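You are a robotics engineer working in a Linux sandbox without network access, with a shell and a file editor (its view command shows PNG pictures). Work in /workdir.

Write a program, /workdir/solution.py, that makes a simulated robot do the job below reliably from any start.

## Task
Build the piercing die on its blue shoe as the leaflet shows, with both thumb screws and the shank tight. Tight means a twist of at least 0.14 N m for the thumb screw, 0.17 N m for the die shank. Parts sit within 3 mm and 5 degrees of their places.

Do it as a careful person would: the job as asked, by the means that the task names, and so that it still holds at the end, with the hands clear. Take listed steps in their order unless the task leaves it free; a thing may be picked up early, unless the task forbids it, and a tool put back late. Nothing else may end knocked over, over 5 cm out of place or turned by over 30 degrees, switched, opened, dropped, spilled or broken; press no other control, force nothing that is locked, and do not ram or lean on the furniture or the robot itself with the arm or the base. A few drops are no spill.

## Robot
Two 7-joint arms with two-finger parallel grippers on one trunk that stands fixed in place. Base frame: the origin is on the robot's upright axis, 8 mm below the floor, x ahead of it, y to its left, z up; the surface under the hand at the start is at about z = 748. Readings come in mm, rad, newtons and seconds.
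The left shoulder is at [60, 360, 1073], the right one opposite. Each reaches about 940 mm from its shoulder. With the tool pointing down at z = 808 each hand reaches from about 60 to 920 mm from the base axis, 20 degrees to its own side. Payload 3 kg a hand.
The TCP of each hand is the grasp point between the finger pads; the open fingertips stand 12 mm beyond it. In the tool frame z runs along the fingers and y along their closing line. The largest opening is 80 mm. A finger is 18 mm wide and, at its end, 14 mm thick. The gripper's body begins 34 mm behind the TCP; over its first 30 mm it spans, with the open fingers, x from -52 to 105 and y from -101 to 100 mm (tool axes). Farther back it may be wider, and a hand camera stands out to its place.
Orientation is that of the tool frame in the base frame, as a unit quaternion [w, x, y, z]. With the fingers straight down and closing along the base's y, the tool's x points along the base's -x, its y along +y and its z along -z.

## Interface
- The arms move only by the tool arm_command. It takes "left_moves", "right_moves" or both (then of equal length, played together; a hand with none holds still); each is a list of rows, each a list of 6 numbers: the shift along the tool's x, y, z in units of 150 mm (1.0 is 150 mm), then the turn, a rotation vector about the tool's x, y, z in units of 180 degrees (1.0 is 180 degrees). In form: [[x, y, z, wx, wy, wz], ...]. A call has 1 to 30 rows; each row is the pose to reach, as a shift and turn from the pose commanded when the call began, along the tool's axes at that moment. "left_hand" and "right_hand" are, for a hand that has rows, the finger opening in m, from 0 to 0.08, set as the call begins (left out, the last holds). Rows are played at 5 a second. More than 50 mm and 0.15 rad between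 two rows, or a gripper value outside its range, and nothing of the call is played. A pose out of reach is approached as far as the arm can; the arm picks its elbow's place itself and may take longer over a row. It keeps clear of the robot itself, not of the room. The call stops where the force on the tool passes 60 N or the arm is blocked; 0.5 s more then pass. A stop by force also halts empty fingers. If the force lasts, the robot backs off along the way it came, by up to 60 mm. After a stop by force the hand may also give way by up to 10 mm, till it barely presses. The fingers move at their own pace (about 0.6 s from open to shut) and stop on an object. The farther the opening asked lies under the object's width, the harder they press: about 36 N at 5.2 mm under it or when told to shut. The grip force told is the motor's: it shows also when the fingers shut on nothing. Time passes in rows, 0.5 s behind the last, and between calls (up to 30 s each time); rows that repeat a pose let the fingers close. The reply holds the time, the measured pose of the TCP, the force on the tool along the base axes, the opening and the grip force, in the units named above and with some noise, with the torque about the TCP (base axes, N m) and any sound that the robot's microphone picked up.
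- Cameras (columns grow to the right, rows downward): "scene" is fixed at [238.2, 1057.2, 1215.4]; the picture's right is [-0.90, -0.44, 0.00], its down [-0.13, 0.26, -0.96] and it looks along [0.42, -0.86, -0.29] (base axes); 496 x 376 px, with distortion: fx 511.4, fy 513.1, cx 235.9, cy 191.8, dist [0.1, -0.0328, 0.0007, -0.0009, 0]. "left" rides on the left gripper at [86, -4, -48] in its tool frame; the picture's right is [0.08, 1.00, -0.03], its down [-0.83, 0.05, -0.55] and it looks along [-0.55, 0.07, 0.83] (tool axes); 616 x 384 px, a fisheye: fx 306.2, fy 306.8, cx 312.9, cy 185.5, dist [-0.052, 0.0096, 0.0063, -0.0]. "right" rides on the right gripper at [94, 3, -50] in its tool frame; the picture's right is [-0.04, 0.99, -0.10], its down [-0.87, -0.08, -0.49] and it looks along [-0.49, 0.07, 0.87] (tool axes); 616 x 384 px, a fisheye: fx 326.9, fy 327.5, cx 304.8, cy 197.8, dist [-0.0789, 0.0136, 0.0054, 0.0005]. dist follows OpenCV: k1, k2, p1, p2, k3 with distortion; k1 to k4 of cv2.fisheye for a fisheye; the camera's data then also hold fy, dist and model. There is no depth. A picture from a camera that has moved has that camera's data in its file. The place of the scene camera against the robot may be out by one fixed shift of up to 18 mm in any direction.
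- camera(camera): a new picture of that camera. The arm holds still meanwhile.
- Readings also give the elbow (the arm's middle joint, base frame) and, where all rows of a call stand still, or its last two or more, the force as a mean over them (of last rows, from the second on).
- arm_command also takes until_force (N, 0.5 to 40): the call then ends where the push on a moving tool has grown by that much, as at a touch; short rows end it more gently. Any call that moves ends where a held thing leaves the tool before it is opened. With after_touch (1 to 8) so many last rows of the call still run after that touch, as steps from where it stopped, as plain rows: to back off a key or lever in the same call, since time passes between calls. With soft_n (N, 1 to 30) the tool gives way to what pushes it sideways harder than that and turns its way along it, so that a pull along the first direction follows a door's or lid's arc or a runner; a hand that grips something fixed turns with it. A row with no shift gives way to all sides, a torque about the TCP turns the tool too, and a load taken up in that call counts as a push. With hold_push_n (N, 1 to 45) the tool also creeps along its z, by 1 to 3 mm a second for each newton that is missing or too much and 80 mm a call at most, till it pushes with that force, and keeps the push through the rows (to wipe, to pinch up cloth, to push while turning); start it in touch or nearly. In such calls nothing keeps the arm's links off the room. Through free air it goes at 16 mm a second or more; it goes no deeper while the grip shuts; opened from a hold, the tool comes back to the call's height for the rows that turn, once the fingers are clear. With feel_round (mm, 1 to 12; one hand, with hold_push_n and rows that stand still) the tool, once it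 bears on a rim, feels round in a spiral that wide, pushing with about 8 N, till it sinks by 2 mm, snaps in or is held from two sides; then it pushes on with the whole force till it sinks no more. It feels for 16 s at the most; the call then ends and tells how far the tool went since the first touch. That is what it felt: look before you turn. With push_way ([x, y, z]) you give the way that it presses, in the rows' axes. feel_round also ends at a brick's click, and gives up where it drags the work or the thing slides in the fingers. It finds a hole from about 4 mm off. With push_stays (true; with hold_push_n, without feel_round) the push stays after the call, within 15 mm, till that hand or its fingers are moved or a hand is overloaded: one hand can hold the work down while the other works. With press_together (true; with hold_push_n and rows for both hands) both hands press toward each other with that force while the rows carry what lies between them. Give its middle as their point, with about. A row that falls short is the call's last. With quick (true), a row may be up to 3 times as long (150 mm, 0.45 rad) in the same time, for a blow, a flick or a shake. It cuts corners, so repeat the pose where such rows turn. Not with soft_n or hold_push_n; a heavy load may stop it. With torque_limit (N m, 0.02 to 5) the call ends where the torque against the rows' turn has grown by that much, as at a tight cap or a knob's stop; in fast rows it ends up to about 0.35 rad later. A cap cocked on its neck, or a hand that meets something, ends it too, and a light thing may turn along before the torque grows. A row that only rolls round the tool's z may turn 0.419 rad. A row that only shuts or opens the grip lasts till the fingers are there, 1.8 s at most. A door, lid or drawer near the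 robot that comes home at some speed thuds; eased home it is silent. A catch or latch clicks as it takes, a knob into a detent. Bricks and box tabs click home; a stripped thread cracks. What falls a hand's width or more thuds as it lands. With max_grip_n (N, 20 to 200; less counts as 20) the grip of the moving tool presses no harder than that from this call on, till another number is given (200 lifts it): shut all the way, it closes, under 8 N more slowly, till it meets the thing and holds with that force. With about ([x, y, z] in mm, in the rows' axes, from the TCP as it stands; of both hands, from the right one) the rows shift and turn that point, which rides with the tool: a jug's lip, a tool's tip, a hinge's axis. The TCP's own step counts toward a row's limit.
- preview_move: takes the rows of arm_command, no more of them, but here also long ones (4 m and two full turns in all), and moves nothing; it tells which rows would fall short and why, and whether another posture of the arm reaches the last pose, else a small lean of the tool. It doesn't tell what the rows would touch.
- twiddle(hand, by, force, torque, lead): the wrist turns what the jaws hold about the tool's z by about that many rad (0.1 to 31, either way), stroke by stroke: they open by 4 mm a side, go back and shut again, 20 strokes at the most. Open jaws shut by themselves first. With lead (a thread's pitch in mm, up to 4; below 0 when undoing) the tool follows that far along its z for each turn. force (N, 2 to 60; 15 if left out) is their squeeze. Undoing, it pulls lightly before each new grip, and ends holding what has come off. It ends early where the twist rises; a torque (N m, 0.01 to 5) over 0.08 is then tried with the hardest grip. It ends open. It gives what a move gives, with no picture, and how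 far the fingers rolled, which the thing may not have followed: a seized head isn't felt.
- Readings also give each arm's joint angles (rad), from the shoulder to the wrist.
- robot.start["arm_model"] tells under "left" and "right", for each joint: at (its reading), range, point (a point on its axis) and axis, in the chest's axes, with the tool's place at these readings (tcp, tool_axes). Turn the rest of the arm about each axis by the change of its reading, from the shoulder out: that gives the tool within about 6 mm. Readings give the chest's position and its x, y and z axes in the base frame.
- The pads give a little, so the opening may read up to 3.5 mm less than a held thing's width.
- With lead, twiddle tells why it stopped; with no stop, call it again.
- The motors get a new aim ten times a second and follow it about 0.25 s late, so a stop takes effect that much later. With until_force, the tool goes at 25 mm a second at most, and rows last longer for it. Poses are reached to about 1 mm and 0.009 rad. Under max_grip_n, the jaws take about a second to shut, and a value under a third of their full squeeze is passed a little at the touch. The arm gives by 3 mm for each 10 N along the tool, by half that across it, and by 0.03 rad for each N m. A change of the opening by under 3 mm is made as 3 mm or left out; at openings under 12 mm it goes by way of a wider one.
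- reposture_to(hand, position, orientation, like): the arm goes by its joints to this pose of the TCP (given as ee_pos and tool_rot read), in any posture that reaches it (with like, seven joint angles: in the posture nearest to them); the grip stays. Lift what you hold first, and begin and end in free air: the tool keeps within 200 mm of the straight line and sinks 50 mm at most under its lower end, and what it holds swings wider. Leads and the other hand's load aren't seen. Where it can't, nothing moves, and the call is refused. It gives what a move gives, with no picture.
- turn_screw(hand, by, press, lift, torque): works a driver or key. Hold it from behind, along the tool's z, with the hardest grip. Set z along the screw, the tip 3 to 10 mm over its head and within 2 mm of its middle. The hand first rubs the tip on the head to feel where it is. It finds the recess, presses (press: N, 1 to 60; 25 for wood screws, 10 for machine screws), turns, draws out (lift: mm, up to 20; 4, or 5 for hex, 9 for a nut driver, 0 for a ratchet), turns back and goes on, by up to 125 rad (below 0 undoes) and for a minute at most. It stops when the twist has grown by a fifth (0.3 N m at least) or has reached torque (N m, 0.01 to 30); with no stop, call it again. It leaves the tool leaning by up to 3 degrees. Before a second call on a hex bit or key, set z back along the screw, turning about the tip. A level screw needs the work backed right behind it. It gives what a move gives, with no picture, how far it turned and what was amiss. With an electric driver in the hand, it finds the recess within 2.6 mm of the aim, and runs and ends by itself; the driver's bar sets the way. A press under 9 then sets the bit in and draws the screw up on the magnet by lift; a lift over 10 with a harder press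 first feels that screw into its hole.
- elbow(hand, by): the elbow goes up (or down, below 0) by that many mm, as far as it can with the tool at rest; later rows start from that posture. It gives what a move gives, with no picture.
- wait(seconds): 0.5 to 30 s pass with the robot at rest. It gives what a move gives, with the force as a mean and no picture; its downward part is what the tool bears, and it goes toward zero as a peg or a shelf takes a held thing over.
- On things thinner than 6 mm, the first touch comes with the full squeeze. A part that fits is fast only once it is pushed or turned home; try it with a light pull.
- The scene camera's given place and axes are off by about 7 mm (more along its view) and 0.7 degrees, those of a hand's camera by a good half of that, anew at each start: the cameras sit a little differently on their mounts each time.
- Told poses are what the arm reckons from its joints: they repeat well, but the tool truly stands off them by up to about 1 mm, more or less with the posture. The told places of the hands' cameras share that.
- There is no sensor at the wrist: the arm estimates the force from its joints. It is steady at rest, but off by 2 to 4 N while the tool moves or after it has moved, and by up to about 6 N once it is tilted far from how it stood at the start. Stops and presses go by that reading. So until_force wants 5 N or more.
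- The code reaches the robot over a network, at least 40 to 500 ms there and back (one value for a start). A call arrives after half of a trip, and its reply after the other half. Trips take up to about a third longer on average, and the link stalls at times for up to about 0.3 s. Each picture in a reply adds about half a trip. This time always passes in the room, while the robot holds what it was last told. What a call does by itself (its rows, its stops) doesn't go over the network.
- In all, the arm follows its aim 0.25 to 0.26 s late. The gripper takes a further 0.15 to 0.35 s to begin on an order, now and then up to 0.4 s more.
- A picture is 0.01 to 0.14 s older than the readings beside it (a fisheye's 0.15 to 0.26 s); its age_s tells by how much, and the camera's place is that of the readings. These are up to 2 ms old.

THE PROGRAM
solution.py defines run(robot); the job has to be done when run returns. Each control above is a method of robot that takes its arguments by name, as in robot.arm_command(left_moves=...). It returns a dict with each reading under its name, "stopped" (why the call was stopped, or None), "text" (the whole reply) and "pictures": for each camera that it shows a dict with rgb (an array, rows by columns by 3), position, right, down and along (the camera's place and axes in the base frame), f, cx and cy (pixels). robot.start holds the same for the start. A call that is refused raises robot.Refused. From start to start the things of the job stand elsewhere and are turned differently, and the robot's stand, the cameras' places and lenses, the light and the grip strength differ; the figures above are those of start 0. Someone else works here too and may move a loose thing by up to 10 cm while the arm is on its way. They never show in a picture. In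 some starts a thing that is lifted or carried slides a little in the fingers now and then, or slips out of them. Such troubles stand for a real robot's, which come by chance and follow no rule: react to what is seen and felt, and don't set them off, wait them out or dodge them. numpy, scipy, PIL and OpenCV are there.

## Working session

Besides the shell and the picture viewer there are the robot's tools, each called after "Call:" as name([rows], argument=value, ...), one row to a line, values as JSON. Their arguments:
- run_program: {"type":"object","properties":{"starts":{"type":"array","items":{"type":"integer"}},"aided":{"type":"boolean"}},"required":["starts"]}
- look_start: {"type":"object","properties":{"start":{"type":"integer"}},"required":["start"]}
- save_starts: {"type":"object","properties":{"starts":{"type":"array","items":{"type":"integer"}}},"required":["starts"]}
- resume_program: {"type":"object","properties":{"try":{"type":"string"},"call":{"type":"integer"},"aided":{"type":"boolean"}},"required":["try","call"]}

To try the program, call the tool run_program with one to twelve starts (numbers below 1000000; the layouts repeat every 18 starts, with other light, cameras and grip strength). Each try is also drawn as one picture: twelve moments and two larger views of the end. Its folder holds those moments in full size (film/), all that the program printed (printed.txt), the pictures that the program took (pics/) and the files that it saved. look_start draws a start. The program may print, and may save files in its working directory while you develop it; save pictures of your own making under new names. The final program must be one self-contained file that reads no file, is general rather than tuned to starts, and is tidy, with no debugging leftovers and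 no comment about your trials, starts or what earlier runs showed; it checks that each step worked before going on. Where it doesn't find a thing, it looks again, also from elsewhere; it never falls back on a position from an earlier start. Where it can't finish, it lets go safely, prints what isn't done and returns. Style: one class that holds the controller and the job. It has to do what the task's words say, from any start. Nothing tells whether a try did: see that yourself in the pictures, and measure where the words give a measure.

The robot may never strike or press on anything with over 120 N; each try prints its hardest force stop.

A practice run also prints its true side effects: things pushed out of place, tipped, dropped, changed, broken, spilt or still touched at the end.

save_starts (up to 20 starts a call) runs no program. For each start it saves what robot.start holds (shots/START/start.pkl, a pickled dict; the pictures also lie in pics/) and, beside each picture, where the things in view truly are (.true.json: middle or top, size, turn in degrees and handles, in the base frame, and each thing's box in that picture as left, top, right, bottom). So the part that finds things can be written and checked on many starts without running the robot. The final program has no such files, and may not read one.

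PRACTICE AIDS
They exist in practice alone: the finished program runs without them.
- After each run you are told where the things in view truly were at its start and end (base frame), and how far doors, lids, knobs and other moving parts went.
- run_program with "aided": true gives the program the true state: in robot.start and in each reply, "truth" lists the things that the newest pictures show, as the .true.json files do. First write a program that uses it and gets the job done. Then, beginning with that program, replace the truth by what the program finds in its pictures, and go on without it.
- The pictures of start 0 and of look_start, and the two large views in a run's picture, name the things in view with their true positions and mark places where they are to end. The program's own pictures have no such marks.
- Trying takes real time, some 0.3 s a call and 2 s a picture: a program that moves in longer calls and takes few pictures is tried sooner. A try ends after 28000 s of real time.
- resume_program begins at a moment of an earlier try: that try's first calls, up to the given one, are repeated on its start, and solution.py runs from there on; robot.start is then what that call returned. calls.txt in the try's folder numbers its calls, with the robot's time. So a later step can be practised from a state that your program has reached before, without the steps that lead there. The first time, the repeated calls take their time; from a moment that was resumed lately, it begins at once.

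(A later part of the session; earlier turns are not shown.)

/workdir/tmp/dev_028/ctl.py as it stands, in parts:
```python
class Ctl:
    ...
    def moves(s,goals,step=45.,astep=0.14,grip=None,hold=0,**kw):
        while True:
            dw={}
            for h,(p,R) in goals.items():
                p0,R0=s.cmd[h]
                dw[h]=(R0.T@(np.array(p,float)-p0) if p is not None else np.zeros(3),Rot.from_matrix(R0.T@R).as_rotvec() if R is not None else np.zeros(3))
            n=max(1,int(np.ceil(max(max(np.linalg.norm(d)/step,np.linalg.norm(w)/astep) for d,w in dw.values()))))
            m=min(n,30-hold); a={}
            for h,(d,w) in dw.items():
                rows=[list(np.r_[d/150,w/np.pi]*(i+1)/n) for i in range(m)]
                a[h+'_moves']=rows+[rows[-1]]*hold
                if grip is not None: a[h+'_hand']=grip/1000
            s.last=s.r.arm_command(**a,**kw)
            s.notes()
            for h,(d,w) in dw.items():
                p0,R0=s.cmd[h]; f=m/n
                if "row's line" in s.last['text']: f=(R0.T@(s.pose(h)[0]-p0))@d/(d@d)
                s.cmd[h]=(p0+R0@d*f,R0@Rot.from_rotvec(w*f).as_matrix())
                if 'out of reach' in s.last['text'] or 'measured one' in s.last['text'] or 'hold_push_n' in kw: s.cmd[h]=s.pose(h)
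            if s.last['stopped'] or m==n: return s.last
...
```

Call:
run_program(starts=[1016,1022,288,292,293,295,297,299,305], aided=true)

```text
start 1016: the program ran to its end; ended at 3373 s after 2131 calls; force stops 1, the hardest at 60 N; side effects: pd holder on the floor; pd shoe was pushed out of place; picture: runs/029_start1016/film.png
truly, at the start (base frame, mm): dowel pin middle [765.0, 271.0, 765.0], turned -94.0 degrees; guide post middle [800.0, 407.0, 804.0], turned 4.0 degrees; dowel pin middle [749.0, 411.0, 765.0], turned -104.0 degrees; guide post middle [806.0, 352.0, 804.0], turned 159.0 degrees; die plate middle [699.0, -208.0, 749.0], turned 123.0 degrees; die button middle [548.0, 77.0, 749.0], turned 46.0 degrees; die button middle [743.0, -89.0, 749.0], turned -144.0 degrees; stripper plate middle [602.0, -356.0, 746.0], turned 95.0 degrees; lift spring middle [825.0, -101.0, 773.0], turned 85.0 degrees; lift spring middle [559.0, 282.0, 773.0], turned 78.0 degrees; punch plate middle [623.0, -27.0, 748.0], turned 97.0 degrees; headed punch middle [754.0, 365.0, 768.0], turned -161.0 degrees; headed punch middle [759.0, 318.0, 768.0], turned 151.0 degrees; top plate middle [875.0, -194.0, 747.0], turned 160.0 degrees; stop pin middle [596.0, 130.0, 760.0], turned 3.0 degrees; thumb screw middle [672.0, 115.0, 752.0], turned 30.0 degrees
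truly, at the end (base frame, mm): dowel pin middle [765.0, 271.0, 765.0], turned -94.0 degrees; guide post middle [800.0, 407.0, 804.0], turned 4.0 degrees; dowel pin middle [749.0, 411.0, 765.0], turned -104.0 degrees; guide post middle [806.0, 352.0, 804.0], turned 159.0 degrees; die plate middle [699.0, -208.0, 749.0], turned 123.0 degrees; die button middle [548.0, 77.0, 749.0], turned 46.0 degrees; die button middle [743.0, -89.0, 749.0], turned -144.0 degrees; stripper plate middle [602.0, -356.0, 746.0], turned 95.0 degrees; lift spring middle [825.0, -101.0, 773.0], turned 85.0 degrees; lift spring middle [559.0, 282.0, 773.0], turned 78.0 degrees; punch plate middle [411.0, 729.0, 8.0], turned 180.0 degrees; headed punch middle [754.0, 365.0, 768.0], turned -161.0 degrees; headed punch middle [759.0, 318.0, 768.0], turned 151.0 degrees; top plate middle [875.0, -194.0, 747.0], turned 160.0 degrees; stop pin middle [596.0, 130.0, 760.0], turned 3.0 degrees; thumb screw middle [592.0, 160.0, 752.0], turned -90.0 degrees
At 320 s: the shoe is not found; trying again.
At 934 s: the punch plate is not found; trying again.
At 1246 s: the punch plate is not found; trying again.
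At 1598 s: the punch plate is not found; trying again.
At 1964 s: the punch plate is not found; trying again.
At 2311 s: the punch plate is not found; trying again.
At 2646 s: the punch plate is not found; trying again.
At 3004 s: the punch plate is not found; trying again.
Stopped: the punch plate is not found. Not done: dowel, dowel, die plate, button, button, stop pin, stripper, screw, screw, post, post, spring, spring, punch plate, punch, punch, top plate, shank.

start 1022: the program ran to its end; ended at 2158 s after 1182 calls; force stops 0; side effects: none; picture: runs/029_start1022/film.png
truly, at the start (base frame, mm): dowel pin middle [690.0, 193.0, 767.0], turned -11.0 degrees; guide post middle [726.0, 276.0, 803.0], turned 30.0 degrees; dowel pin middle [684.0, 236.0, 767.0], turned -167.0 degrees; guide post middle [732.0, 225.0, 803.0], turned 171.0 degrees; die plate middle [593.0, -121.0, 752.0], turned -127.0 degrees; die button middle [595.0, -195.0, 752.0], turned -173.0 degrees; die button middle [538.0, 40.0, 752.0], turned -1.0 degrees; stripper plate middle [596.0, -333.0, 750.0], turned -53.0 degrees; lift spring middle [841.0, 23.0, 774.0], turned 132.0 degrees; lift spring middle [777.0, -378.0, 774.0], turned -178.0 degrees; punch plate middle [706.0, -269.0, 751.0], turned -78.0 degrees; headed punch middle [679.0, 280.0, 769.0], turned 101.0 degrees; headed punch middle [695.0, 150.0, 769.0], turned 35.0 degrees; top plate middle [855.0, -255.0, 750.0], turned 28.0 degrees; stop pin middle [851.0, 235.0, 762.0], turned -25.0 degrees; thumb screw middle [566.0, 152.0, 755.0], turned -106.0 degrees
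truly, at the end (base frame, mm): guide post middle [768.0, 30.0, 803.0], turned 2.0 degrees; guide post middle [751.0, -80.0, 803.0], turned 138.0 degrees; die plate middle [760.0, -25.0, 774.0], turned -99.0 degrees; stripper plate middle [760.0, -25.0, 787.0], turned -99.0 degrees; lift spring middle [752.0, -79.0, 797.0], turned 109.0 degrees; lift spring middle [769.0, 31.0, 797.0], turned -146.0 degrees; punch plate middle [760.0, -24.0, 833.0], turned -99.0 degrees; headed punch middle [761.0, -16.0, 818.0], turned 19.0 degrees; top plate middle [759.0, -24.0, 845.0], turned 81.0 degrees; thumb screw middle [741.0, -49.0, 784.0], turned -121.0 degrees; die shank middle [760.0, -24.0, 861.0], turned -138.0 degrees
At 1558 s: the top plate slipped out of the fingers; trying again.
The die is built, with both thumb screws and the shank tight.

start 288: the program ran to its end; ended at 2795 s after 1294 calls; force stops 0; side effects: none; picture: runs/029_start288/film.png
truly, at the start (base frame, mm): dowel pin middle [738.0, 199.0, 772.0], turned -171.0 degrees; guide post middle [806.0, 316.0, 809.0], turned 147.0 degrees; dowel pin middle [746.0, 244.0, 772.0], turned -152.0 degrees; guide post middle [798.0, 264.0, 809.0], turned -67.0 degrees; die plate middle [765.0, -383.0, 756.0], turned 19.0 degrees; die button middle [591.0, 262.0, 756.0], turned 75.0 degrees; die button middle [659.0, -210.0, 756.0], turned 114.0 degrees; stripper plate middle [680.0, -314.0, 753.0], turned -49.0 degrees; lift spring middle [662.0, -137.0, 779.0], turned 36.0 degrees; lift spring middle [633.0, 19.0, 779.0], turned 92.0 degrees; punch plate middle [807.0, -238.0, 755.0], turned -106.0 degrees; headed punch middle [753.0, 289.0, 774.0], turned -10.0 degrees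; headed punch middle [760.0, 333.0, 774.0], turned -140.0 degrees; top plate middle [920.0, -243.0, 754.0], turned -133.0 degrees; stop pin middle [698.0, 68.0, 766.0], turned -39.0 degrees; thumb screw middle [645.0, 90.0, 758.0], turned 150.0 degrees
truly, at the end (base frame, mm): dowel pin middle [794.0, 19.0, 781.0], turned -175.0 degrees; guide post middle [799.0, 52.0, 809.0], turned 141.0 degrees; guide post middle [835.0, -58.0, 809.0], turned -83.0 degrees; die plate middle [817.0, -3.0, 779.0], turned 108.0 degrees; stripper plate middle [817.0, -3.0, 792.0], turned -72.0 degrees; lift spring middle [835.0, -57.0, 802.0], turned 38.0 degrees; lift spring middle [799.0, 53.0, 802.0], turned 102.0 degrees; punch plate middle [817.0, -3.0, 840.0], turned -72.0 degrees; headed punch middle [814.0, 6.0, 824.0], turned -38.0 degrees; headed punch middle [819.0, -12.0, 824.0], turned -164.0 degrees; top plate middle [816.0, -3.0, 852.0], turned -72.0 degrees; stop pin middle [853.0, 9.0, 778.0], turned 49.0 degrees; thumb screw middle [811.0, -35.0, 789.0], turned -60.0 degrees; thumb screw middle [823.0, 28.0, 789.0], turned -98.0 degrees; die shank middle [817.0, -3.0, 869.0], turned -171.0 degrees
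The die is built, with both thumb screws and the shank tight.

start 292: the program ran to its end; ended at 2694 s after 1386 calls; force stops 0; side effects: none; picture: runs/029_start292/film.png
truly, at the start (base frame, mm): dowel pin middle [780.0, 324.0, 770.0], turned -110.0 degrees; guide post middle [811.0, 376.0, 807.0], turned -100.0 degrees; dowel pin middle [798.0, 283.0, 770.0], turned 33.0 degrees; guide post middle [831.0, 327.0, 807.0], turned 104.0 degrees; die plate middle [874.0, -353.0, 754.0], turned 55.0 degrees; die button middle [656.0, -120.0, 754.0], turned 134.0 degrees; die button middle [679.0, 274.0, 754.0], turned 0.0 degrees; stripper plate middle [669.0, -425.0, 752.0], turned -112.0 degrees; lift spring middle [757.0, 123.0, 777.0], turned -87.0 degrees; lift spring middle [717.0, -316.0, 777.0], turned -6.0 degrees; punch plate middle [727.0, -159.0, 753.0], turned 98.0 degrees; headed punch middle [763.0, 366.0, 772.0], turned 1.0 degrees; headed punch middle [815.0, 241.0, 772.0], turned -160.0 degrees; top plate middle [862.0, -180.0, 752.0], turned -95.0 degrees; stop pin middle [819.0, -136.0, 765.0], turned 148.0 degrees; thumb screw middle [708.0, 23.0, 757.0], turned 10.0 degrees
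truly, at the end (base frame, mm): guide post middle [898.0, -27.0, 807.0], turned -137.0 degrees; guide post middle [837.0, 71.0, 807.0], turned 88.0 degrees; die plate middle [867.0, 22.0, 777.0], turned 122.0 degrees; stripper plate middle [868.0, 22.0, 790.0], turned -58.0 degrees; lift spring middle [898.0, -27.0, 800.0], turned -101.0 degrees; lift spring middle [837.0, 71.0, 800.0], turned 23.0 degrees; punch plate middle [868.0, 21.0, 838.0], turned 122.0 degrees; headed punch middle [863.0, 29.0, 822.0], turned -27.0 degrees; headed punch middle [873.0, 13.0, 822.0], turned 179.0 degrees; top plate middle [868.0, 21.0, 850.0], turned -58.0 degrees; stop pin middle [899.0, 42.0, 776.0], turned 130.0 degrees; thumb screw middle [866.0, 54.0, 788.0], turned -134.0 degrees; thumb screw middle [869.0, -10.0, 788.0], turned 4.0 degrees; die shank middle [868.0, 21.0, 867.0], turned -153.0 degrees
At 237 s: the shank slipped out of the fingers; trying again.
At 503 s: the dowel slipped out of the fingers; trying again.
At 908 s: the stripper slipped out of the fingers; trying again.
At 1519 s: the top plate is still in the way; trying again.
The die is built, with both thumb screws and the shank tight.

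start 293: the program ran to its end; ended at 2361 s after 1243 calls; force stops 0; side effects: none; picture: runs/029_start293/film.png
truly, at the start (base frame, mm): dowel pin middle [825.0, 298.0, 764.0], turned -17.0 degrees; guide post middle [870.0, 276.0, 802.0], turned 115.0 degrees; dowel pin middle [802.0, 209.0, 764.0], turned -8.0 degrees; guide post middle [856.0, 224.0, 802.0], turned 176.0 degrees; die plate middle [609.0, -359.0, 748.0], turned 42.0 degrees; die button middle [758.0, 101.0, 748.0], turned -82.0 degrees; die button middle [701.0, 69.0, 748.0], turned -56.0 degrees; stripper plate middle [621.0, -194.0, 745.0], turned -177.0 degrees; lift spring middle [621.0, 28.0, 772.0], turned -170.0 degrees; lift spring middle [692.0, -179.0, 772.0], turned 40.0 degrees; punch plate middle [813.0, -275.0, 747.0], turned 108.0 degrees; headed punch middle [813.0, 253.0, 766.0], turned 170.0 degrees; headed punch middle [790.0, 164.0, 766.0], turned -25.0 degrees; top plate middle [715.0, -41.0, 746.0], turned 91.0 degrees; stop pin middle [625.0, -121.0, 759.0], turned -134.0 degrees; thumb screw middle [675.0, 381.0, 751.0], turned 98.0 degrees
truly, at the end (base frame, mm): guide post middle [819.0, -67.0, 802.0], turned 79.0 degrees; guide post middle [863.0, 42.0, 802.0], turned 151.0 degrees; die plate middle [841.0, -12.0, 771.0], turned 68.0 degrees; stripper plate middle [841.0, -12.0, 785.0], turned -112.0 degrees; lift spring middle [818.0, -67.0, 795.0], turned -173.0 degrees; lift spring middle [862.0, 42.0, 795.0], turned 58.0 degrees; punch plate middle [842.0, -12.0, 833.0], turned 68.0 degrees; top plate middle [841.0, -12.0, 846.0], turned 68.0 degrees; stop pin middle [877.0, -27.0, 771.0], turned -46.0 degrees; thumb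 screw middle [816.0, -33.0, 782.0], turned 31.0 degrees; die shank middle [842.0, -12.0, 863.0], turned -73.0 degrees
The die is built, with both thumb screws and the shank tight.

start 295: the program ran to its end; ended at 2278 s after 1211 calls; force stops 0; side effects: none; picture: runs/029_start295/film.png
truly, at the start (base frame, mm): dowel pin middle [733.0, 287.0, 756.0], turned 121.0 degrees; guide post middle [782.0, 292.0, 792.0], turned -47.0 degrees; dowel pin middle [760.0, 201.0, 756.0], turned -173.0 degrees; guide post middle [797.0, 242.0, 792.0], turned 77.0 degrees; die plate middle [596.0, -363.0, 740.0], turned -124.0 degrees; die button middle [625.0, 225.0, 740.0], turned -44.0 degrees; die button middle [643.0, -166.0, 740.0], turned 128.0 degrees; stripper plate middle [651.0, -13.0, 738.0], turned -60.0 degrees; lift spring middle [569.0, -288.0, 763.0], turned 18.0 degrees; lift spring middle [581.0, -146.0, 763.0], turned 168.0 degrees; punch plate middle [849.0, -302.0, 739.0], turned 93.0 degrees; headed punch middle [773.0, 159.0, 758.0], turned 22.0 degrees; headed punch middle [747.0, 244.0, 758.0], turned -102.0 degrees; top plate middle [730.0, -329.0, 738.0], turned -51.0 degrees; stop pin middle [610.0, -88.0, 751.0], turned -53.0 degrees; thumb screw middle [563.0, 292.0, 743.0], turned 48.0 degrees
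truly, at the end (base frame, mm): dowel pin middle [848.0, -28.0, 763.0], turned 101.0 degrees; guide post middle [779.0, 22.0, 793.0], turned -79.0 degrees; guide post middle [858.0, -60.0, 792.0], turned 11.0 degrees; die plate middle [818.0, -20.0, 763.0], turned -46.0 degrees; stripper plate middle [818.0, -19.0, 776.0], turned -46.0 degrees; lift spring middle [858.0, -59.0, 786.0], turned 31.0 degrees; lift spring middle [778.0, 22.0, 786.0], turned -179.0 degrees; punch plate middle [819.0, -19.0, 823.0], turned 134.0 degrees; headed punch middle [813.0, -13.0, 808.0], turned 7.0 degrees; headed punch middle [826.0, -26.0, 808.0], turned -127.0 degrees; top plate middle [819.0, -20.0, 835.0], turned -46.0 degrees; stop pin middle [845.0, 7.0, 762.0], turned -79.0 degrees; thumb screw middle [810.0, 11.0, 773.0], turned 67.0 degrees; thumb screw middle [827.0, -50.0, 773.0], turned -103.0 degrees; die shank middle [819.0, -19.0, 852.0], turned -132.0 degrees
The die is built, with both thumb screws and the shank tight.

start 297: the program ran to its end; ended at 2222 s after 1225 calls; force stops 0; side effects: none; picture: runs/029_start297/film.png
truly, at the start (base frame, mm): dowel pin middle [719.0, 310.0, 766.0], turned -101.0 degrees; guide post middle [768.0, 309.0, 804.0], turned -111.0 degrees; dowel pin middle [727.0, 265.0, 766.0], turned -97.0 degrees; guide post middle [778.0, 256.0, 804.0], turned -13.0 degrees; die plate middle [567.0, -59.0, 750.0], turned 72.0 degrees; die button middle [874.0, -37.0, 750.0], turned 53.0 degrees; die button middle [656.0, 24.0, 750.0], turned 2.0 degrees; stripper plate middle [636.0, -417.0, 748.0], turned -158.0 degrees; lift spring middle [584.0, -238.0, 773.0], turned -119.0 degrees; lift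 spring middle [683.0, -73.0, 773.0], turned -51.0 degrees; punch plate middle [679.0, -205.0, 749.0], turned 86.0 degrees; headed punch middle [735.0, 220.0, 768.0], turned -93.0 degrees; headed punch middle [743.0, 175.0, 768.0], turned -65.0 degrees; top plate middle [839.0, -347.0, 748.0], turned -149.0 degrees; stop pin middle [672.0, 365.0, 761.0], turned -94.0 degrees; thumb screw middle [611.0, 321.0, 753.0], turned -99.0 degrees
truly, at the end (base frame, mm): guide post middle [789.0, 77.0, 804.0], turned -130.0 degrees; dowel pin middle [770.0, 49.0, 774.0], turned -114.0 degrees; guide post middle [776.0, -39.0, 804.0], turned -40.0 degrees; die plate middle [782.0, 19.0, 773.0], turned 83.0 degrees; stripper plate middle [783.0, 19.0, 786.0], turned -97.0 degrees; lift spring middle [776.0, -38.0, 797.0], turned -103.0 degrees; lift spring middle [790.0, 78.0, 797.0], turned -47.0 degrees; punch plate middle [782.0, 19.0, 835.0], turned 83.0 degrees; headed punch middle [783.0, 28.0, 819.0], turned -82.0 degrees; top plate middle [782.0, 19.0, 847.0], turned -97.0 degrees; thumb screw middle [764.0, -7.0, 784.0], turned -40.0 degrees; die shank middle [782.0, 19.0, 864.0], turned 130.0 degrees
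At 722 s: the stripper slipped out of the fingers; trying again.
At 749 s: the stripper is no longer where it was; trying again.
The die is built, with both thumb screws and the shank tight.

start 299: the program ran to its end; ended at 3443 s after 1625 calls; force stops 3, the hardest at 60 N; side effects: none; picture: runs/029_start299/film.png
truly, at the start (base frame, mm): dowel pin middle [778.0, 356.0, 767.0], turned 84.0 degrees; guide post middle [827.0, 349.0, 804.0], turned -34.0 degrees; dowel pin middle [782.0, 266.0, 767.0], turned 122.0 degrees; guide post middle [829.0, 296.0, 804.0], turned -77.0 degrees; die plate middle [671.0, 33.0, 751.0], turned -7.0 degrees; die button middle [707.0, -100.0, 751.0], turned -177.0 degrees; die button middle [869.0, -103.0, 751.0], turned 170.0 degrees; stripper plate middle [645.0, -374.0, 749.0], turned 114.0 degrees; lift spring middle [656.0, 110.0, 774.0], turned 156.0 degrees; lift spring middle [579.0, -194.0, 774.0], turned 168.0 degrees; punch plate middle [839.0, -249.0, 750.0], turned -161.0 degrees; headed punch middle [783.0, 221.0, 770.0], turned -52.0 degrees; headed punch middle [780.0, 311.0, 770.0], turned -163.0 degrees; top plate middle [687.0, -217.0, 749.0], turned -107.0 degrees; stop pin middle [644.0, 233.0, 762.0], turned -20.0 degrees; thumb screw middle [762.0, 126.0, 754.0], turned -175.0 degrees
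truly, at the end (base frame, mm): guide post middle [784.0, -63.0, 804.0], turned -68.0 degrees; dowel pin middle [818.0, 17.0, 775.0], turned 118.0 degrees; guide post middle [848.0, 33.0, 804.0], turned -90.0 degrees; die plate middle [815.0, -15.0, 774.0], turned -124.0 degrees; stripper plate middle [815.0, -15.0, 787.0], turned 57.0 degrees; lift spring middle [785.0, -63.0, 797.0], turned 144.0 degrees; lift spring middle [849.0, 34.0, 797.0], turned -169.0 degrees; punch plate middle [816.0, -15.0, 835.0], turned -123.0 degrees; headed punch middle [811.0, -22.0, 819.0], turned -66.0 degrees; headed punch middle [821.0, -7.0, 819.0], turned 171.0 degrees; top plate middle [816.0, -15.0, 847.0], turned -123.0 degrees; stop pin middle [846.0, -36.0, 773.0], turned -3.0 degrees; thumb screw middle [787.0, -30.0, 785.0], turned -111.0 degrees; die shank middle [816.0, -15.0, 864.0], turned -122.0 degrees
At 951 s: the shoe does not slide to its place; trying again.
At 1606 s: the stripper slipped out of the fingers; trying again.
The die is built, with both thumb screws and the shank tight.

start 305: the program ran to its end; ended at 2429 s after 1243 calls; force stops 0; side effects: none; picture: runs/029_start305/film.png
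truly, at the start (base frame, mm): dowel pin middle [743.0, 277.0, 768.0], turned -1.0 degrees; guide post middle [783.0, 249.0, 805.0], turned 130.0 degrees; dowel pin middle [725.0, 235.0, 768.0], turned -90.0 degrees; guide post middle [763.0, 201.0, 805.0], turned -130.0 degrees; die plate middle [851.0, 327.0, 752.0], turned 51.0 degrees; die button middle [592.0, 180.0, 752.0], turned 40.0 degrees; die button middle [594.0, 147.0, 752.0], turned 7.0 degrees; stripper plate middle [615.0, -245.0, 750.0], turned 50.0 degrees; lift spring middle [603.0, 92.0, 775.0], turned 76.0 degrees; lift spring middle [609.0, 251.0, 775.0], turned -141.0 degrees; punch plate middle [692.0, -301.0, 751.0], turned 69.0 degrees; headed punch middle [708.0, 193.0, 770.0], turned 134.0 degrees; headed punch middle [691.0, 151.0, 770.0], turned -157.0 degrees; top plate middle [839.0, -263.0, 750.0], turned -73.0 degrees; stop pin middle [620.0, 50.0, 763.0], turned 120.0 degrees; thumb screw middle [614.0, -151.0, 755.0], turned -152.0 degrees
truly, at the end (base frame, mm): guide post middle [798.0, 3.0, 805.0], turned 109.0 degrees; dowel pin middle [825.0, -80.0, 776.0], turned -97.0 degrees; guide post middle [813.0, -111.0, 805.0], turned -161.0 degrees; die plate middle [806.0, -55.0, 775.0], turned 98.0 degrees; stripper plate middle [806.0, -55.0, 788.0], turned 98.0 degrees; lift spring middle [798.0, 3.0, 798.0], turned 69.0 degrees; lift spring middle [813.0, -112.0, 798.0], turned -172.0 degrees; punch plate middle [806.0, -54.0, 836.0], turned 98.0 degrees; headed punch middle [807.0, -63.0, 820.0], turned 111.0 degrees; headed punch middle [804.0, -45.0, 820.0], turned -179.0 degrees; top plate middle [806.0, -54.0, 848.0], turned -82.0 degrees; stop pin middle [843.0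, -49.0, 774.0], turned 28.0 degrees; thumb screw middle [817.0, -25.0, 786.0], turned -159.0 degrees; thumb screw middle [794.0, -84.0, 786.0], turned -99.0 degrees; die shank middle [806.0, -54.0, 865.0], turned -55.0 degrees
At 849 s: no grip serves the screw as it lies; trying again.
The die is built, with both thumb screws and the shank tight.
```

```bash
cd /workdir && W=200 ./lgr 029_start1016 80 330 | head -90; awk '$1>=120 && $1<=260' runs/029_start1016/trace.txt | grep -v "preview\|camera" | cut -c1-230 | sed "s/arm_command //; s/_moves//"
```

```text
[88 t156] felt level right -1.75 [ 0.44 0.37 -0.82] 740.08
[88 t156] calibrated right [ 0. -1.52 0.9 ] [-0.05 0.51 -0.08] [809.63 103.64 764.13] 0.99 740.19 [741.0, 741.0, 741.0, 741.0]
[88 t156] fixture leaflet 0.63 955.00 135.00 -96.00 740.19
[88 t156] fixture shoe 0.75 810.00 102.50 -123.00 740.19
[88 t156] fixture block 0.75 787.50 345.00 -84.00 740.19
[88 t156] pins [-0.82 -0.81 -0.09 -0. ]
[88 t156] found punch plate 0.89 [622.46 -27.56 754.47] 1.00 0 
[88 t156] found top plate 0.87 [ 873.58 -194.62 752.36] 1.00 0 
[88 t156] found stripper 0.98 [ 601. -355.68 751.04] 1.00 0 
[88 t156] found die plate 0.98 [ 697.7 -207.98 756.09] 1.00 0 
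[88 t156] found spring 0.74 [558.98 281.83 803.81] 1.00 0 
[88 t156] found spring 0.74 [ 823.6 -100.98 804.12] 1.00 0 
[88 t156] found screw 0.66 [602.83 253.1 751.48] 0.00 0 
[88 t156] found screw 0.59 [651.49 103.22 751.2 ] 0.00 0 
[88 t156] found stop pin 0.66 [594.84 130.11 778.51] 1.00 0 
[88 t156] found shank 0.61 [646.56 414.32 752.8 ] 0.00 0 
[88 t156] found button 0.73 [547.4 76.81 756.12] 1.00 0 
[88 t156] found button 0.70 [742.97 -89.55 756.37] 1.00 0 
[88 t156] CHECKPOINT survey
[88 t156] site shoe [-100. -90. 0.] [709.63 13.64 764.13]
[96 t185] found punch plate 0.87 [623.2 -27.47 755.2 ] 1.00 0 
[96 t185] confirm punch plate 0.91 [0.82 0.98] [623.15 -27.36 755.57] [-0.05 0.11 0.38]
[96 t185] plan punch plate left 0.56 [ 0. 0. -0.5] [ 0. 0. -1.] [ 0. 0. -1.]
[99 t189] confirm punch plate 0.93 [0.81 0.98 0.98] [623.25 -27.23 755.75] [0.1 0.13 0.18]
[103 t196] grip 43.80 43.87 [ 0.04 0. -0.15] [ 3.7 -1.6 -1.5]
[107 t205] set down punch plate [ 590. -177.09 754.15] [-0.5 0.23 1.8 ]
[116 t218] slab shoe 0.25 [813.7 102.67 764.26] [-1.93 -0.96 0.14] -32.18
[116 t218] slab shoe 0.11 [865.01 184. 764.09] [-0.62 2.37 -0.04] -32.25
[116 t218] slab shoe 0.29 [812.22 103.33 764.39] [ 2.59 -0.3 0.27] -32.04
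[122 t225] slab shoe 0.74 [810.9 103.48 764.49] [-0.73 -0.16 0.36] -32.30
[122 t225] located shoe [ 1.27 -0.16 0.36] 0.05
[122 t225] push rub (array([130.06, -37.59, -0. ]),)
[122 t225] rub left [814.29 97.61 785.87] [ 0.09 -0.15 -0.98] [-33.66 -29.86 0. ]
[127 t236] bear [-4.1 2.6 18.6] [815.6 97.8 792.7]
[128 t238] bear [-5.2 6. 28.8] [816.7 98.6 792.6]
[129 t239] bear [-4.3 6.6 31.3] [817.5 99.4 792.6]
[130 t241] bear [-6.3 8.2 34. ] [818.3 100. 792.6]
[131 t245] rubbed [ 7.3 9.4 29.8]
[139 t255] slab shoe 0.23 [834. 139.93 764.42] [-0.9 -1.54 0.29] -32.27
[139 t255] slab shoe 0.16 [797.05 80.54 764.31] [-1.85 -0.94 0.19] -31.83
[139 t255] slab shoe 0.82 [810.47 102.91 765.09] [-0.43 -0.57 0.61] -32.24
[139 t255] located shoe [-0.43 -0.57 0.61] 0.05
[139 t255] push shove (np.int64(0), array([129.31, -37.66, -0. ]))
[139 t255] push shove (np.int64(1), array([129.31, -37.66, -0. ]))
[139 t255] shove left 1 [129.31 -37.66 -0. ] [859.94 71.7 772.63] [ 0.32 -0.2 -0.92] [-0.78 0.49 -0.38]
[144 t268] shoved [13.6 -2.7 5.2]
[153 t280] slab shoe 0.14 [793.74 142.99 764.5 ] [-0.73 -1.92 0.38] -27.21
[153 t280] slab shoe 0.16 [764.48 86.12 764.52] [ 0.01 -4.79 0.39] -27.18
[153 t280] slab shoe 0.09 [809.51 99.02 764.23] [-0.97 -3.89 -0.87] -31.92
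[159 t287] slab shoe 0.81 [779.68 115.18 764.38] [-0.8 -1.73 0.26] -27.14
[159 t287] located shoe [-30.8 12.27 -0.71] 5.10
[159 t287] push shove (np.int64(0), array([122.32, -16. , -0. ]))
[159 t287] shove left 0 [122.32 -16. -0. ] [827.59 208.62 770.45] [ 0.06 0.12 -0.99] [0.45 0.88 0.13]
[164 t302] shoved [8.8 8.9 1.5]
[173 t313] slab shoe 0.20 [756.86 89.13 764.38] [-0.82 -2.04 0.25] -30.73
[173 t313] slab shoe 0.11 [788.71 142.12 764.28] [-0.97 0.95 0.16] -31.09
[173 t313] slab shoe 0.16 [774.87 118.06 764.28] [-4.8 2.88 -0.11] -29.01
[179 t320] slab shoe 0.15 [766.17 102.93 764.3 ] [-1.5 -2.24 0.17] -30.51
[179 t320] slab shoe 0.12 [797.16 153.89 764.26] [-0.52 -1.29 0.13] -31.69
[179 t320] slab shoe 0.17 [775.93 117.88 764.14] [-3.74 2.71 -0.24] -30.03
[179 t320] FAILURE the shoe is not found
[181 t323] MISSED punch plate
[219 t372] visit punch plate 0.00 [709.81 14.74 747.13]
[227 t385] found punch plate 0.79 [689.74 3.94 779.39] 1.00 24 
[227 t385] site shoe [-120. -80. 0.] [659.68 35.18 764.38]
[233 t394] found punch plate 0.92 [689.99 3.93 779.39] 1.00 24 
[233 t394] confirm punch plate 0.97 [0.98 0.93] [689.96 4. 779.76] [-0.03 0.07 0.38]
[233 t394] plan punch plate left 0.57 [ 0. 0. -0.5] [ 0. 0. -1.] [ 0. 0. -1.]
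[236 t400] confirm punch plate 0.97 [0.98 0.93 0.98] [690.04 4.15 779.95] [0.08 0.15 0.19]
[240 t407] grip 43.60 43.87 [-0.2 0. -0.55] [ 0.8 0.2 -1.2]
[244 t417] set down punch plate [ 590. -180.46 754.15] [-0.3 0.06 1.9 ]
[256 t450] found screw 0.59 [649.36 102.84 751.14] 0.00 0 
[256 t450] confirm screw 0.83 [0.78 0.87] [649.38 102.84 751.16] [ 0.02 -0. 0.02]
[256 t450] plan screw right 1.53 [-0. 24.93 3. ] [-0. -0. -1.] [-0. 0. -1.]
[259 t455] confirm screw 0.80 [0.77 0.84 0.76] [649.41 102.85 751.54] [0.04 0.01 0.38]
[263 t462] grip 49.30 49.86 [ 0.31 24.93 3.36] [-1.6 0.2 -0.8]
[267 t470] set down screw [565.07 162.45 751.16] [1.2 0.86 0.38]
[278 t488] slab shoe 0.98 [742.23 63.7 765.39] [ 0.55 -1.48 1.27] -30.78
[278 t488] located shoe [-37.45 -51.48 1.01] -3.64
[278 t488] push rub (array([ 66.76, -56.31, -0. ]),)
[278 t488] rub left [742.23 63.7 785.39] [ 0. 0. -1.] [-42.53 -14.7 0. ]
[283 t499] bear [-5.3 0.9 19.6] [743.8 63. 777.8]
[284 t501] bear [-11.4 5.8 30.9] [744. 62.5 777.8]
[285 t502] bear [-14.5 7. 36.9] [744. 62.5 777.8]
[286 t504] bear [-14.2 7. 36.6] [744. 62.5 777.8]
[287 t508] rubbed [18.7 4.7 30.3]
[295 t517] slab shoe 1.00 [712.5 57.53 765.3 ] [ 0.27 -2.17 1.17] -31.46
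[295 t517] located shoe [-29.73 -6.17 -0.09] -0.67
[295 t517] push rub (array([ 46.64, -33.38, -0. ]),)
[295 t517] rub left [712.5 57.53 785.3 ] [ 0. 0. -1.] [-41.44 -17.54 0. ]
121 {'left': 14} t225.3 [802.9, 153.0, 994.6] F[1.0, 1.7, -2.4] M[-0.29, 0.02, 0.06] gap 79.9 0.1 q7 -1.19 
124 {'left': 15} t230.0 [815.0, 97.5, 799.2] F[2.1, 0.3, -0.4] M[-0.09, 0.07, 0.08] gap 79.9 0.0 q7 -0.682 
125 {'left': 1, 'left_hand': 0.059721649378897554} t231.2 [815.0, 97.5, 799.3] F[2.0, 0.3, -0.4] M[-0.09, 0.05, 0.08] gap 59.8 0.1 q7 -0.682 
126 {'left': 10, 'until_force': 7} t233.0 [814.5, 97.9, 793.1] F[1.1, 1.1, -0.2] M[-0.14, 0.13, 0.02] gap 59.8 0.0 q7 -0.684 stopped in row 6 (left hand): the force on the tool changed by as much as was asked; th
127 {'left': 10} t235.8 [815.6, 97.8, 792.7] F[-4.1, 2.6, 18.6] M[-0.32, 0.75, -0.08] gap 60.1 1.8 q7 -0.696 
128 {'left': 6} t237.7 [816.7, 98.6, 792.6] F[-5.2, 6.0, 28.8] M[-0.41, 1.01, -0.21] gap 60.1 1.4 q7 -0.696 
129 {'left': 4} t239.2 [817.5, 99.4, 792.6] F[-4.3, 6.6, 31.3] M[-0.46, 1.16, -0.32] gap 60.1 1.5 q7 -0.7 
130 {'left': 3} t240.6 [818.3, 100.0, 792.6] F[-6.3, 8.2, 34.0] M[-0.53, 1.23, -0.41] gap 60.1 2.4 q7 -0.702 
131 {'left': 17} t244.7 [788.5, 71.9, 792.8] F[7.3, 9.4, 29.8] M[-0.3, 1.01, -0.12] gap 59.4 0.1 q7 -0.632 
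132 {'left': 6} t246.7 [780.8, 67.8, 832.9] F[2.9, 2.0, -2.9] M[-0.2, 0.1, -0.04] gap 59.8 0.0 q7 -0.604 
133 {'left': 1, 'left_hand': 0.08} t248.0 [780.6, 67.9, 832.6] F[2.3, 2.6, -2.9] M[-0.25, 0.05, -0.07] gap 79.9 0.0 q7 -0.604 
135 {'left': 10} t251.1 [802.6, 92.1, 853.5] F[1.6, 1.2, -1.1] M[-0.22, 0.07, -0.06] gap 79.9 0.0 q7 -0.286 
138 {'left': 12} t255.1 [775.5, 56.0, 888.4] F[1.1, 1.7, -0.4] M[-0.27, -0.05, -0.01] gap 79.9 0.0 q7 0.766 
141 {'left': 16} t260.0 [864.2, 69.0, 807.8] F[2.6, 2.4, -0.2] M[-0.32, -0.03, -0.09] gap 79.9 0.1 q7 -0.208 
142 {'left': 1, 'left_hand': 0.08} t260.9 [864.2, 69.0, 807.9] F[2.7, 2.3, -0.1] M[-0.3, -0.02, -0.08] gap 79.9 0.1 q7 -0.208 
143 {'left': 13, 'until_force': 7} t264.3 [863.9, 69.3, 772.3] F[2.7, 1.4, 0.3] M[-0.22, 0.26, -0.17] gap 79.9 0.0 q7 -0.218 
144 {'left': 15, 'until_force': 40} t268.0 [824.3, 84.4, 779.0] F[13.6, -2.7, 5.2] M[-0.27, -0.11, -0.33] gap 79.9 0.4 q7 -0.075 
145 {'left': 1} t268.9 [828.3, 81.3, 772.5] F[2.5, 2.8, 0.1] M[-0.48, 0.19, -0.14] gap 79.9 0.1 q7 -0.068 
146 {'left': 4} t270.5 [828.4, 80.9, 812.0] F[2.0, 1.7, -1.0] M[-0.33, 0.15, -0.01] gap 79.9 0.2 q7 -0.065 
147 {'left': 1, 'left_hand': 0.08} t271.4 [828.4, 80.8, 811.8] F[2.1, 0.8, -0.8] M[-0.26, 0.18, 0.0] gap 79.9 0.1 q7 -0.066 
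149 {'left': 11} t274.7 [794.7, 84.9, 853.9] F[2.7, -0.8, -1.5] M[0.04, 0.14, -0.03] gap 79.9 0.2 q7 -0.375 
152 {'left': 20} t280.3 [810.2, 37.3, 866.9] F[2.6, 1.5, -1.1] M[-0.25, 0.15, -0.07] gap 79.9 0.1 q7 -2.192 
155 {'left': 7} t283.5 [757.9, 95.0, 955.6] F[0.8, 1.9, -0.7] M[-0.22, 0.01, -0.07] gap 79.9 0.1 q7 -1.909 
158 {'left': 9} t286.7 [653.6, -68.1, 956.8] F[1.6, 3.1, -1.4] M[-0.45, 0.09, -0.01] gap 79.9 0.1 q7 -1.939 
161 {'left': 20} t292.3 [829.7, 213.1, 805.1] F[2.2, 1.6, -1.0] M[-0.24, 0.04, 0.01] gap 79.9 0.1 q7 -1.644 
162 {'left': 1, 'left_hand': 0.05772164937889755} t293.7 [829.7, 213.1, 805.0] F[2.2, 1.8, -0.9] M[-0.26, 0.04, 0.02] gap 57.9 0.1 q7 -1.644 
163 {'left': 13, 'until_force': 7} t297.0 [829.6, 212.6, 770.2] F[0.8, 0.9, -0.9] M[-0.2, -0.05, 0.16] gap 57.9 0.1 q7 -1.642 
164 {'left': 22, 'until_force': 40} t302.2 [791.3, 154.3, 773.1] F[8.8, 8.9, 1.5] M[-0.13, -0.01, 0.44] gap 58.1 1.3 q7 -1.569 
165 {'left': 1} t303.4 [792.1, 156.8, 770.8] F[0.4, 2.4, -1.8] M[-0.39, -0.04, 0.0] gap 57.9 0.0 q7 -1.597 
166 {'left': 4} t304.9 [791.8, 157.2, 810.5] F[0.2, 2.2, -2.0] M[-0.27, -0.01, -0.1] gap 57.9 0.1 q7 -1.606 
167 {'left': 1, 'left_hand': 0.08} t306.2 [791.9, 157.2, 810.7] F[0.1, 2.4, -2.1] M[-0.29, -0.03, -0.1] gap 79.9 0.1 q7 -1.606 
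169 {'left': 12} t309.8 [808.3, 73.4, 902.1] F[1.3, 2.0, -2.0] M[-0.28, 0.12, 0.03] gap 79.9 0.1 q7 -1.838 
172 {'left': 10} t313.3 [755.0, 168.0, 888.3] F[0.9, 1.7, -1.3] M[-0.21, -0.02, -0.02] gap 79.9 0.1 q7 -1.356 
175 {'left': 9} t316.9 [746.6, 71.8, 955.4] F[0.2, 3.0, -2.3] M[-0.33, -0.11, 0.08] gap 79.9 0.1 q7 -1.295 
178 {'left': 9} t320.1 [564.1, 177.4, 954.9] F[0.4, 0.6, -1.2] M[-0.12, -0.01, 0.16] gap 79.9 0.0 q7 -1.126 
180 {'left': 4} t322.4 [564.2, 177.1, 994.4] F[0.7, 1.3, -3.7] M[-0.13, -0.05, -0.01] gap 79.9 0.1 q7 -1.203 
181 {'left': 1, 'left_hand': 0.08} t323.4 [564.1, 177.2, 994.5] F[0.4, 1.4, -3.7] M[-0.14, -0.08, -0.02] gap 79.9 0.1 q7 -1.203 
183 {'left': 17} t327.9 [409.9, 571.1, 1022.8] F[1.9, 3.0, -0.7] M[-0.45, 0.03, 0.02] gap 79.9 0.2 q7 -0.45 
185 {'right': 21} t333.1 [627.9, -113.4, 922.3] F[-0.7, 0.4, 0.2] M[-0.22, 0.06, 0.2] gap 80.1 0.0 q7 -0.396 
188 {'right': 11} t336.7 [597.3, -235.3, 930.4] F[-0.4, 0.3, 0.0] M[-0.22, -0.11, -0.21] gap 80.1 0.1 q7 -0.627 
190 {'left': 1, 'left_hand': 0.08} t339.0 [409.9, 570.7, 1022.9] F[0.7, 0.7, -1.1] M[-0.12, -0.02, 0.03] gap 79.9 0.0 q7 -0.45 
192 {'right': 15} t343.0 [409.9, -570.1, 1022.1] F[-1.3, 0.7, 0.1] M[-0.28, -0.09, 0.04] gap 80.1 0.1 q7 -0.588 
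194 {'left': 9} t345.8 [560.0, 459.8, 1020.0] F[0.5, 1.4, -2.8] M[-0.27, 0.01, 0.06] gap 79.9 0.1 q7 -0.171 
197 {'left': 7} t348.6 [670.1, 439.9, 1020.2] F[1.6, 0.2, -1.9] M[-0.06, 0.04, 0.08] gap 79.9 0.0 q7 -0.134 
200 {'left': 11} t352.2 [670.1, 150.0, 1019.9] F[2.5, 0.7, -2.4] M[-0.12, 0.2, -0.06] gap 79.9 0.1 q7 0.333 
203 {'left': 7} t355.0 [559.8, 170.2, 1020.1] F[1.9, 1.1, -1.2] M[-0.19, 0.07, 0.14] gap 79.9 0.0 q7 0.335 
205 {'right': 1, 'right_hand': 0.08} t356.3 [410.3, -569.6, 1022.1] F[-1.0, 0.4, 0.0] M[-0.31, -0.22, -0.02] gap 80.1 0.0 q7 -0.586 
207 {'left': 11} t359.7 [409.9, 570.8, 1023.1] F[1.2, 0.3, -1.6] M[-0.12, -0.01, 0.02] gap 79.9 0.0 q7 -0.407 
209 {'right': 9} t362.4 [560.2, -460.0, 1019.1] F[0.0, -0.2, 0.5] M[-0.17, -0.08, 0.02] gap 80.1 0.1 q7 -0.176 
212 {'right': 7} t365.3 [669.9, -439.7, 1018.9] F[0.0, 0.0, -1.8] M[-0.25, -0.03, 0.0] gap 80.1 0.0 q7 -0.026 
215 {'right': 11} t368.9 [669.6, -150.0, 1019.7] F[0.9, -0.7, 0.4] M[-0.11, 0.08, -0.13] gap 80.1 0.1 q7 0.45 
218 {'right': 7} t371.7 [559.8, -170.1, 1019.5] F[-0.1, -0.4, -0.6] M[0.03, -0.13, 0.03] gap 80.1 0.0 q7 0.37 
221 {'right': 11} t376.4 [410.3, -570.1, 1022.8] F[-0.7, 0.6, -0.6] M[-0.34, 0.07, -0.08] gap 80.1 0.0 q7 -0.555 
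223 {'left': 23} t382.0 [720.8, 20.0, 946.7] F[1.6, 1.1, -1.8] M[-0.21, 0.11, -0.03] gap 79.9 0.1 q7 -0.529 
226 {'left': 10} t385.4 [653.2, -117.3, 945.8] F[0.7, 1.4, -1.2] M[-0.14, -0.03, 0.05] gap 79.9 0.0 q7 0.01 
229 {'left': 7} t390.0 [663.1, 1.6, 892.0] F[1.2, 0.3, -0.9] M[-0.13, 0.06, 0.05] gap 79.9 0.1 q7 -0.188 
232 {'left': 15} t394.5 [686.4, -50.9, 891.7] F[0.7, 3.2, -1.4] M[-0.48, 0.01, -0.01] gap 79.9 0.2 q7 -1.318 
235 {'left': 19} t400.2 [690.1, 4.6, 816.9] F[1.6, 0.7, -1.6] M[-0.19, 0.23, 0.08] gap 79.9 0.1 q7 -0.234 
237 {'left': 1, 'left_hand': 0.05387752572671492} t402.0 [690.1, 4.6, 817.1] F[1.6, 0.8, -1.3] M[-0.2, 0.24, 0.07] gap 53.9 0.1 q7 -0.234 
238 {'left': 4, 'until_force': 10} t403.8 [690.1, 3.6, 794.8] F[2.2, 1.3, -1.4] M[-0.35, 0.18, 0.17] gap 53.9 0.1 q7 -0.232 
239 {'left': 4, 'until_force': 10} t405.5 [690.1, 4.5, 779.4] F[1.3, 0.6, -1.3] M[-0.2, -0.05, 0.03] gap 53.9 0.1 q7 -0.232 
240 {'left': 1, 'left_hand': 0.0} t407.3 [690.0, 4.5, 779.5] F[0.8, 0.2, -1.2] M[0.09, 0.12, 0.07] gap 43.6 65.7 q7 -0.232 
241 {'left': 6} t409.2 [689.6, 4.1, 814.0] F[0.2, 1.5, -8.7] M[-0.3, -0.04, 0.0] gap 43.6 66.3 q7 -0.234 
243 {'left': 17} t413.6 [590.2, -180.4, 778.7] F[1.4, 2.8, -6.2] M[-0.42, -0.09, 0.07] gap 43.8 65.9 q7 -0.658 
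244 {'left': 15, 'until_force': 7} t416.7 [589.7, -180.2, 755.5] F[1.9, 1.2, -8.0] M[-0.08, 0.21, 0.05] gap 43.8 66.0 q7 -0.658 stopped in row 12 (left hand): the force on the tool changed by as much as was asked
245 {'left': 1, 'left_hand': 0.05187752572671492} t418.1 [590.7, -180.3, 755.4] F[2.6, -0.2, -1.7] M[-0.07, 0.0, 0.05] gap 51.7 0.8 q7 -0.656 
246 {'left': 4} t419.6 [590.1, -179.8, 792.3] F[1.0, 1.5, -7.8] M[-0.34, 0.0, 0.02] gap 51.7 0.1 q7 -0.66 
247 {'left': 1, 'left_hand': 0.08} t421.4 [590.3, -179.8, 790.3] F[0.6, 0.5, -7.3] M[-0.31, -0.04, -0.01] gap 79.6 0.1 q7 -0.661 
249 {'left': 27} t435.9 [409.6, 570.8, 1019.9] F[1.2, 0.3, -9.0] M[-0.23, -0.03, 0.04] gap 79.6 0.0 q7 -0.435 
251 {'right': 28} t442.5 [597.7, 153.1, 826.7] F[-0.2, -0.8, -0.7] M[-0.03, 0.13, 0.04] gap 80.1 0.1 q7 -1.096 heard: thud, thud
252 {'right': 15} t446.3 [602.3, 152.4, 827.3] F[0.6, 0.5, -1.0] M[-0.49, 0.01, 0.02] gap 80.1 0.1 q7 -1.093 
255 {'right': 12} t450.1 [628.6, 145.3, 802.3] F[0.1, -0.7, -0.1] M[-0.16, 0.04, 0.06] gap 80.1 0.0 q7 -1.798 
258 {'right': 11} t454.6 [671.4, 114.9, 798.7] F[-0.4, -0.8, -0.4] M[-0.03, -0.02, -0.04] gap 80.1 0.1 q7 -1.243 
260 {'right': 1, 'right_hand': 0.059860824689448776} t456.2 [671.4, 114.9, 798.8] F[-0.3, -0.8, -0.3] M[-0.03, -0.02, -0.04] gap 60.1 0.0 q7 -1.244 
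```

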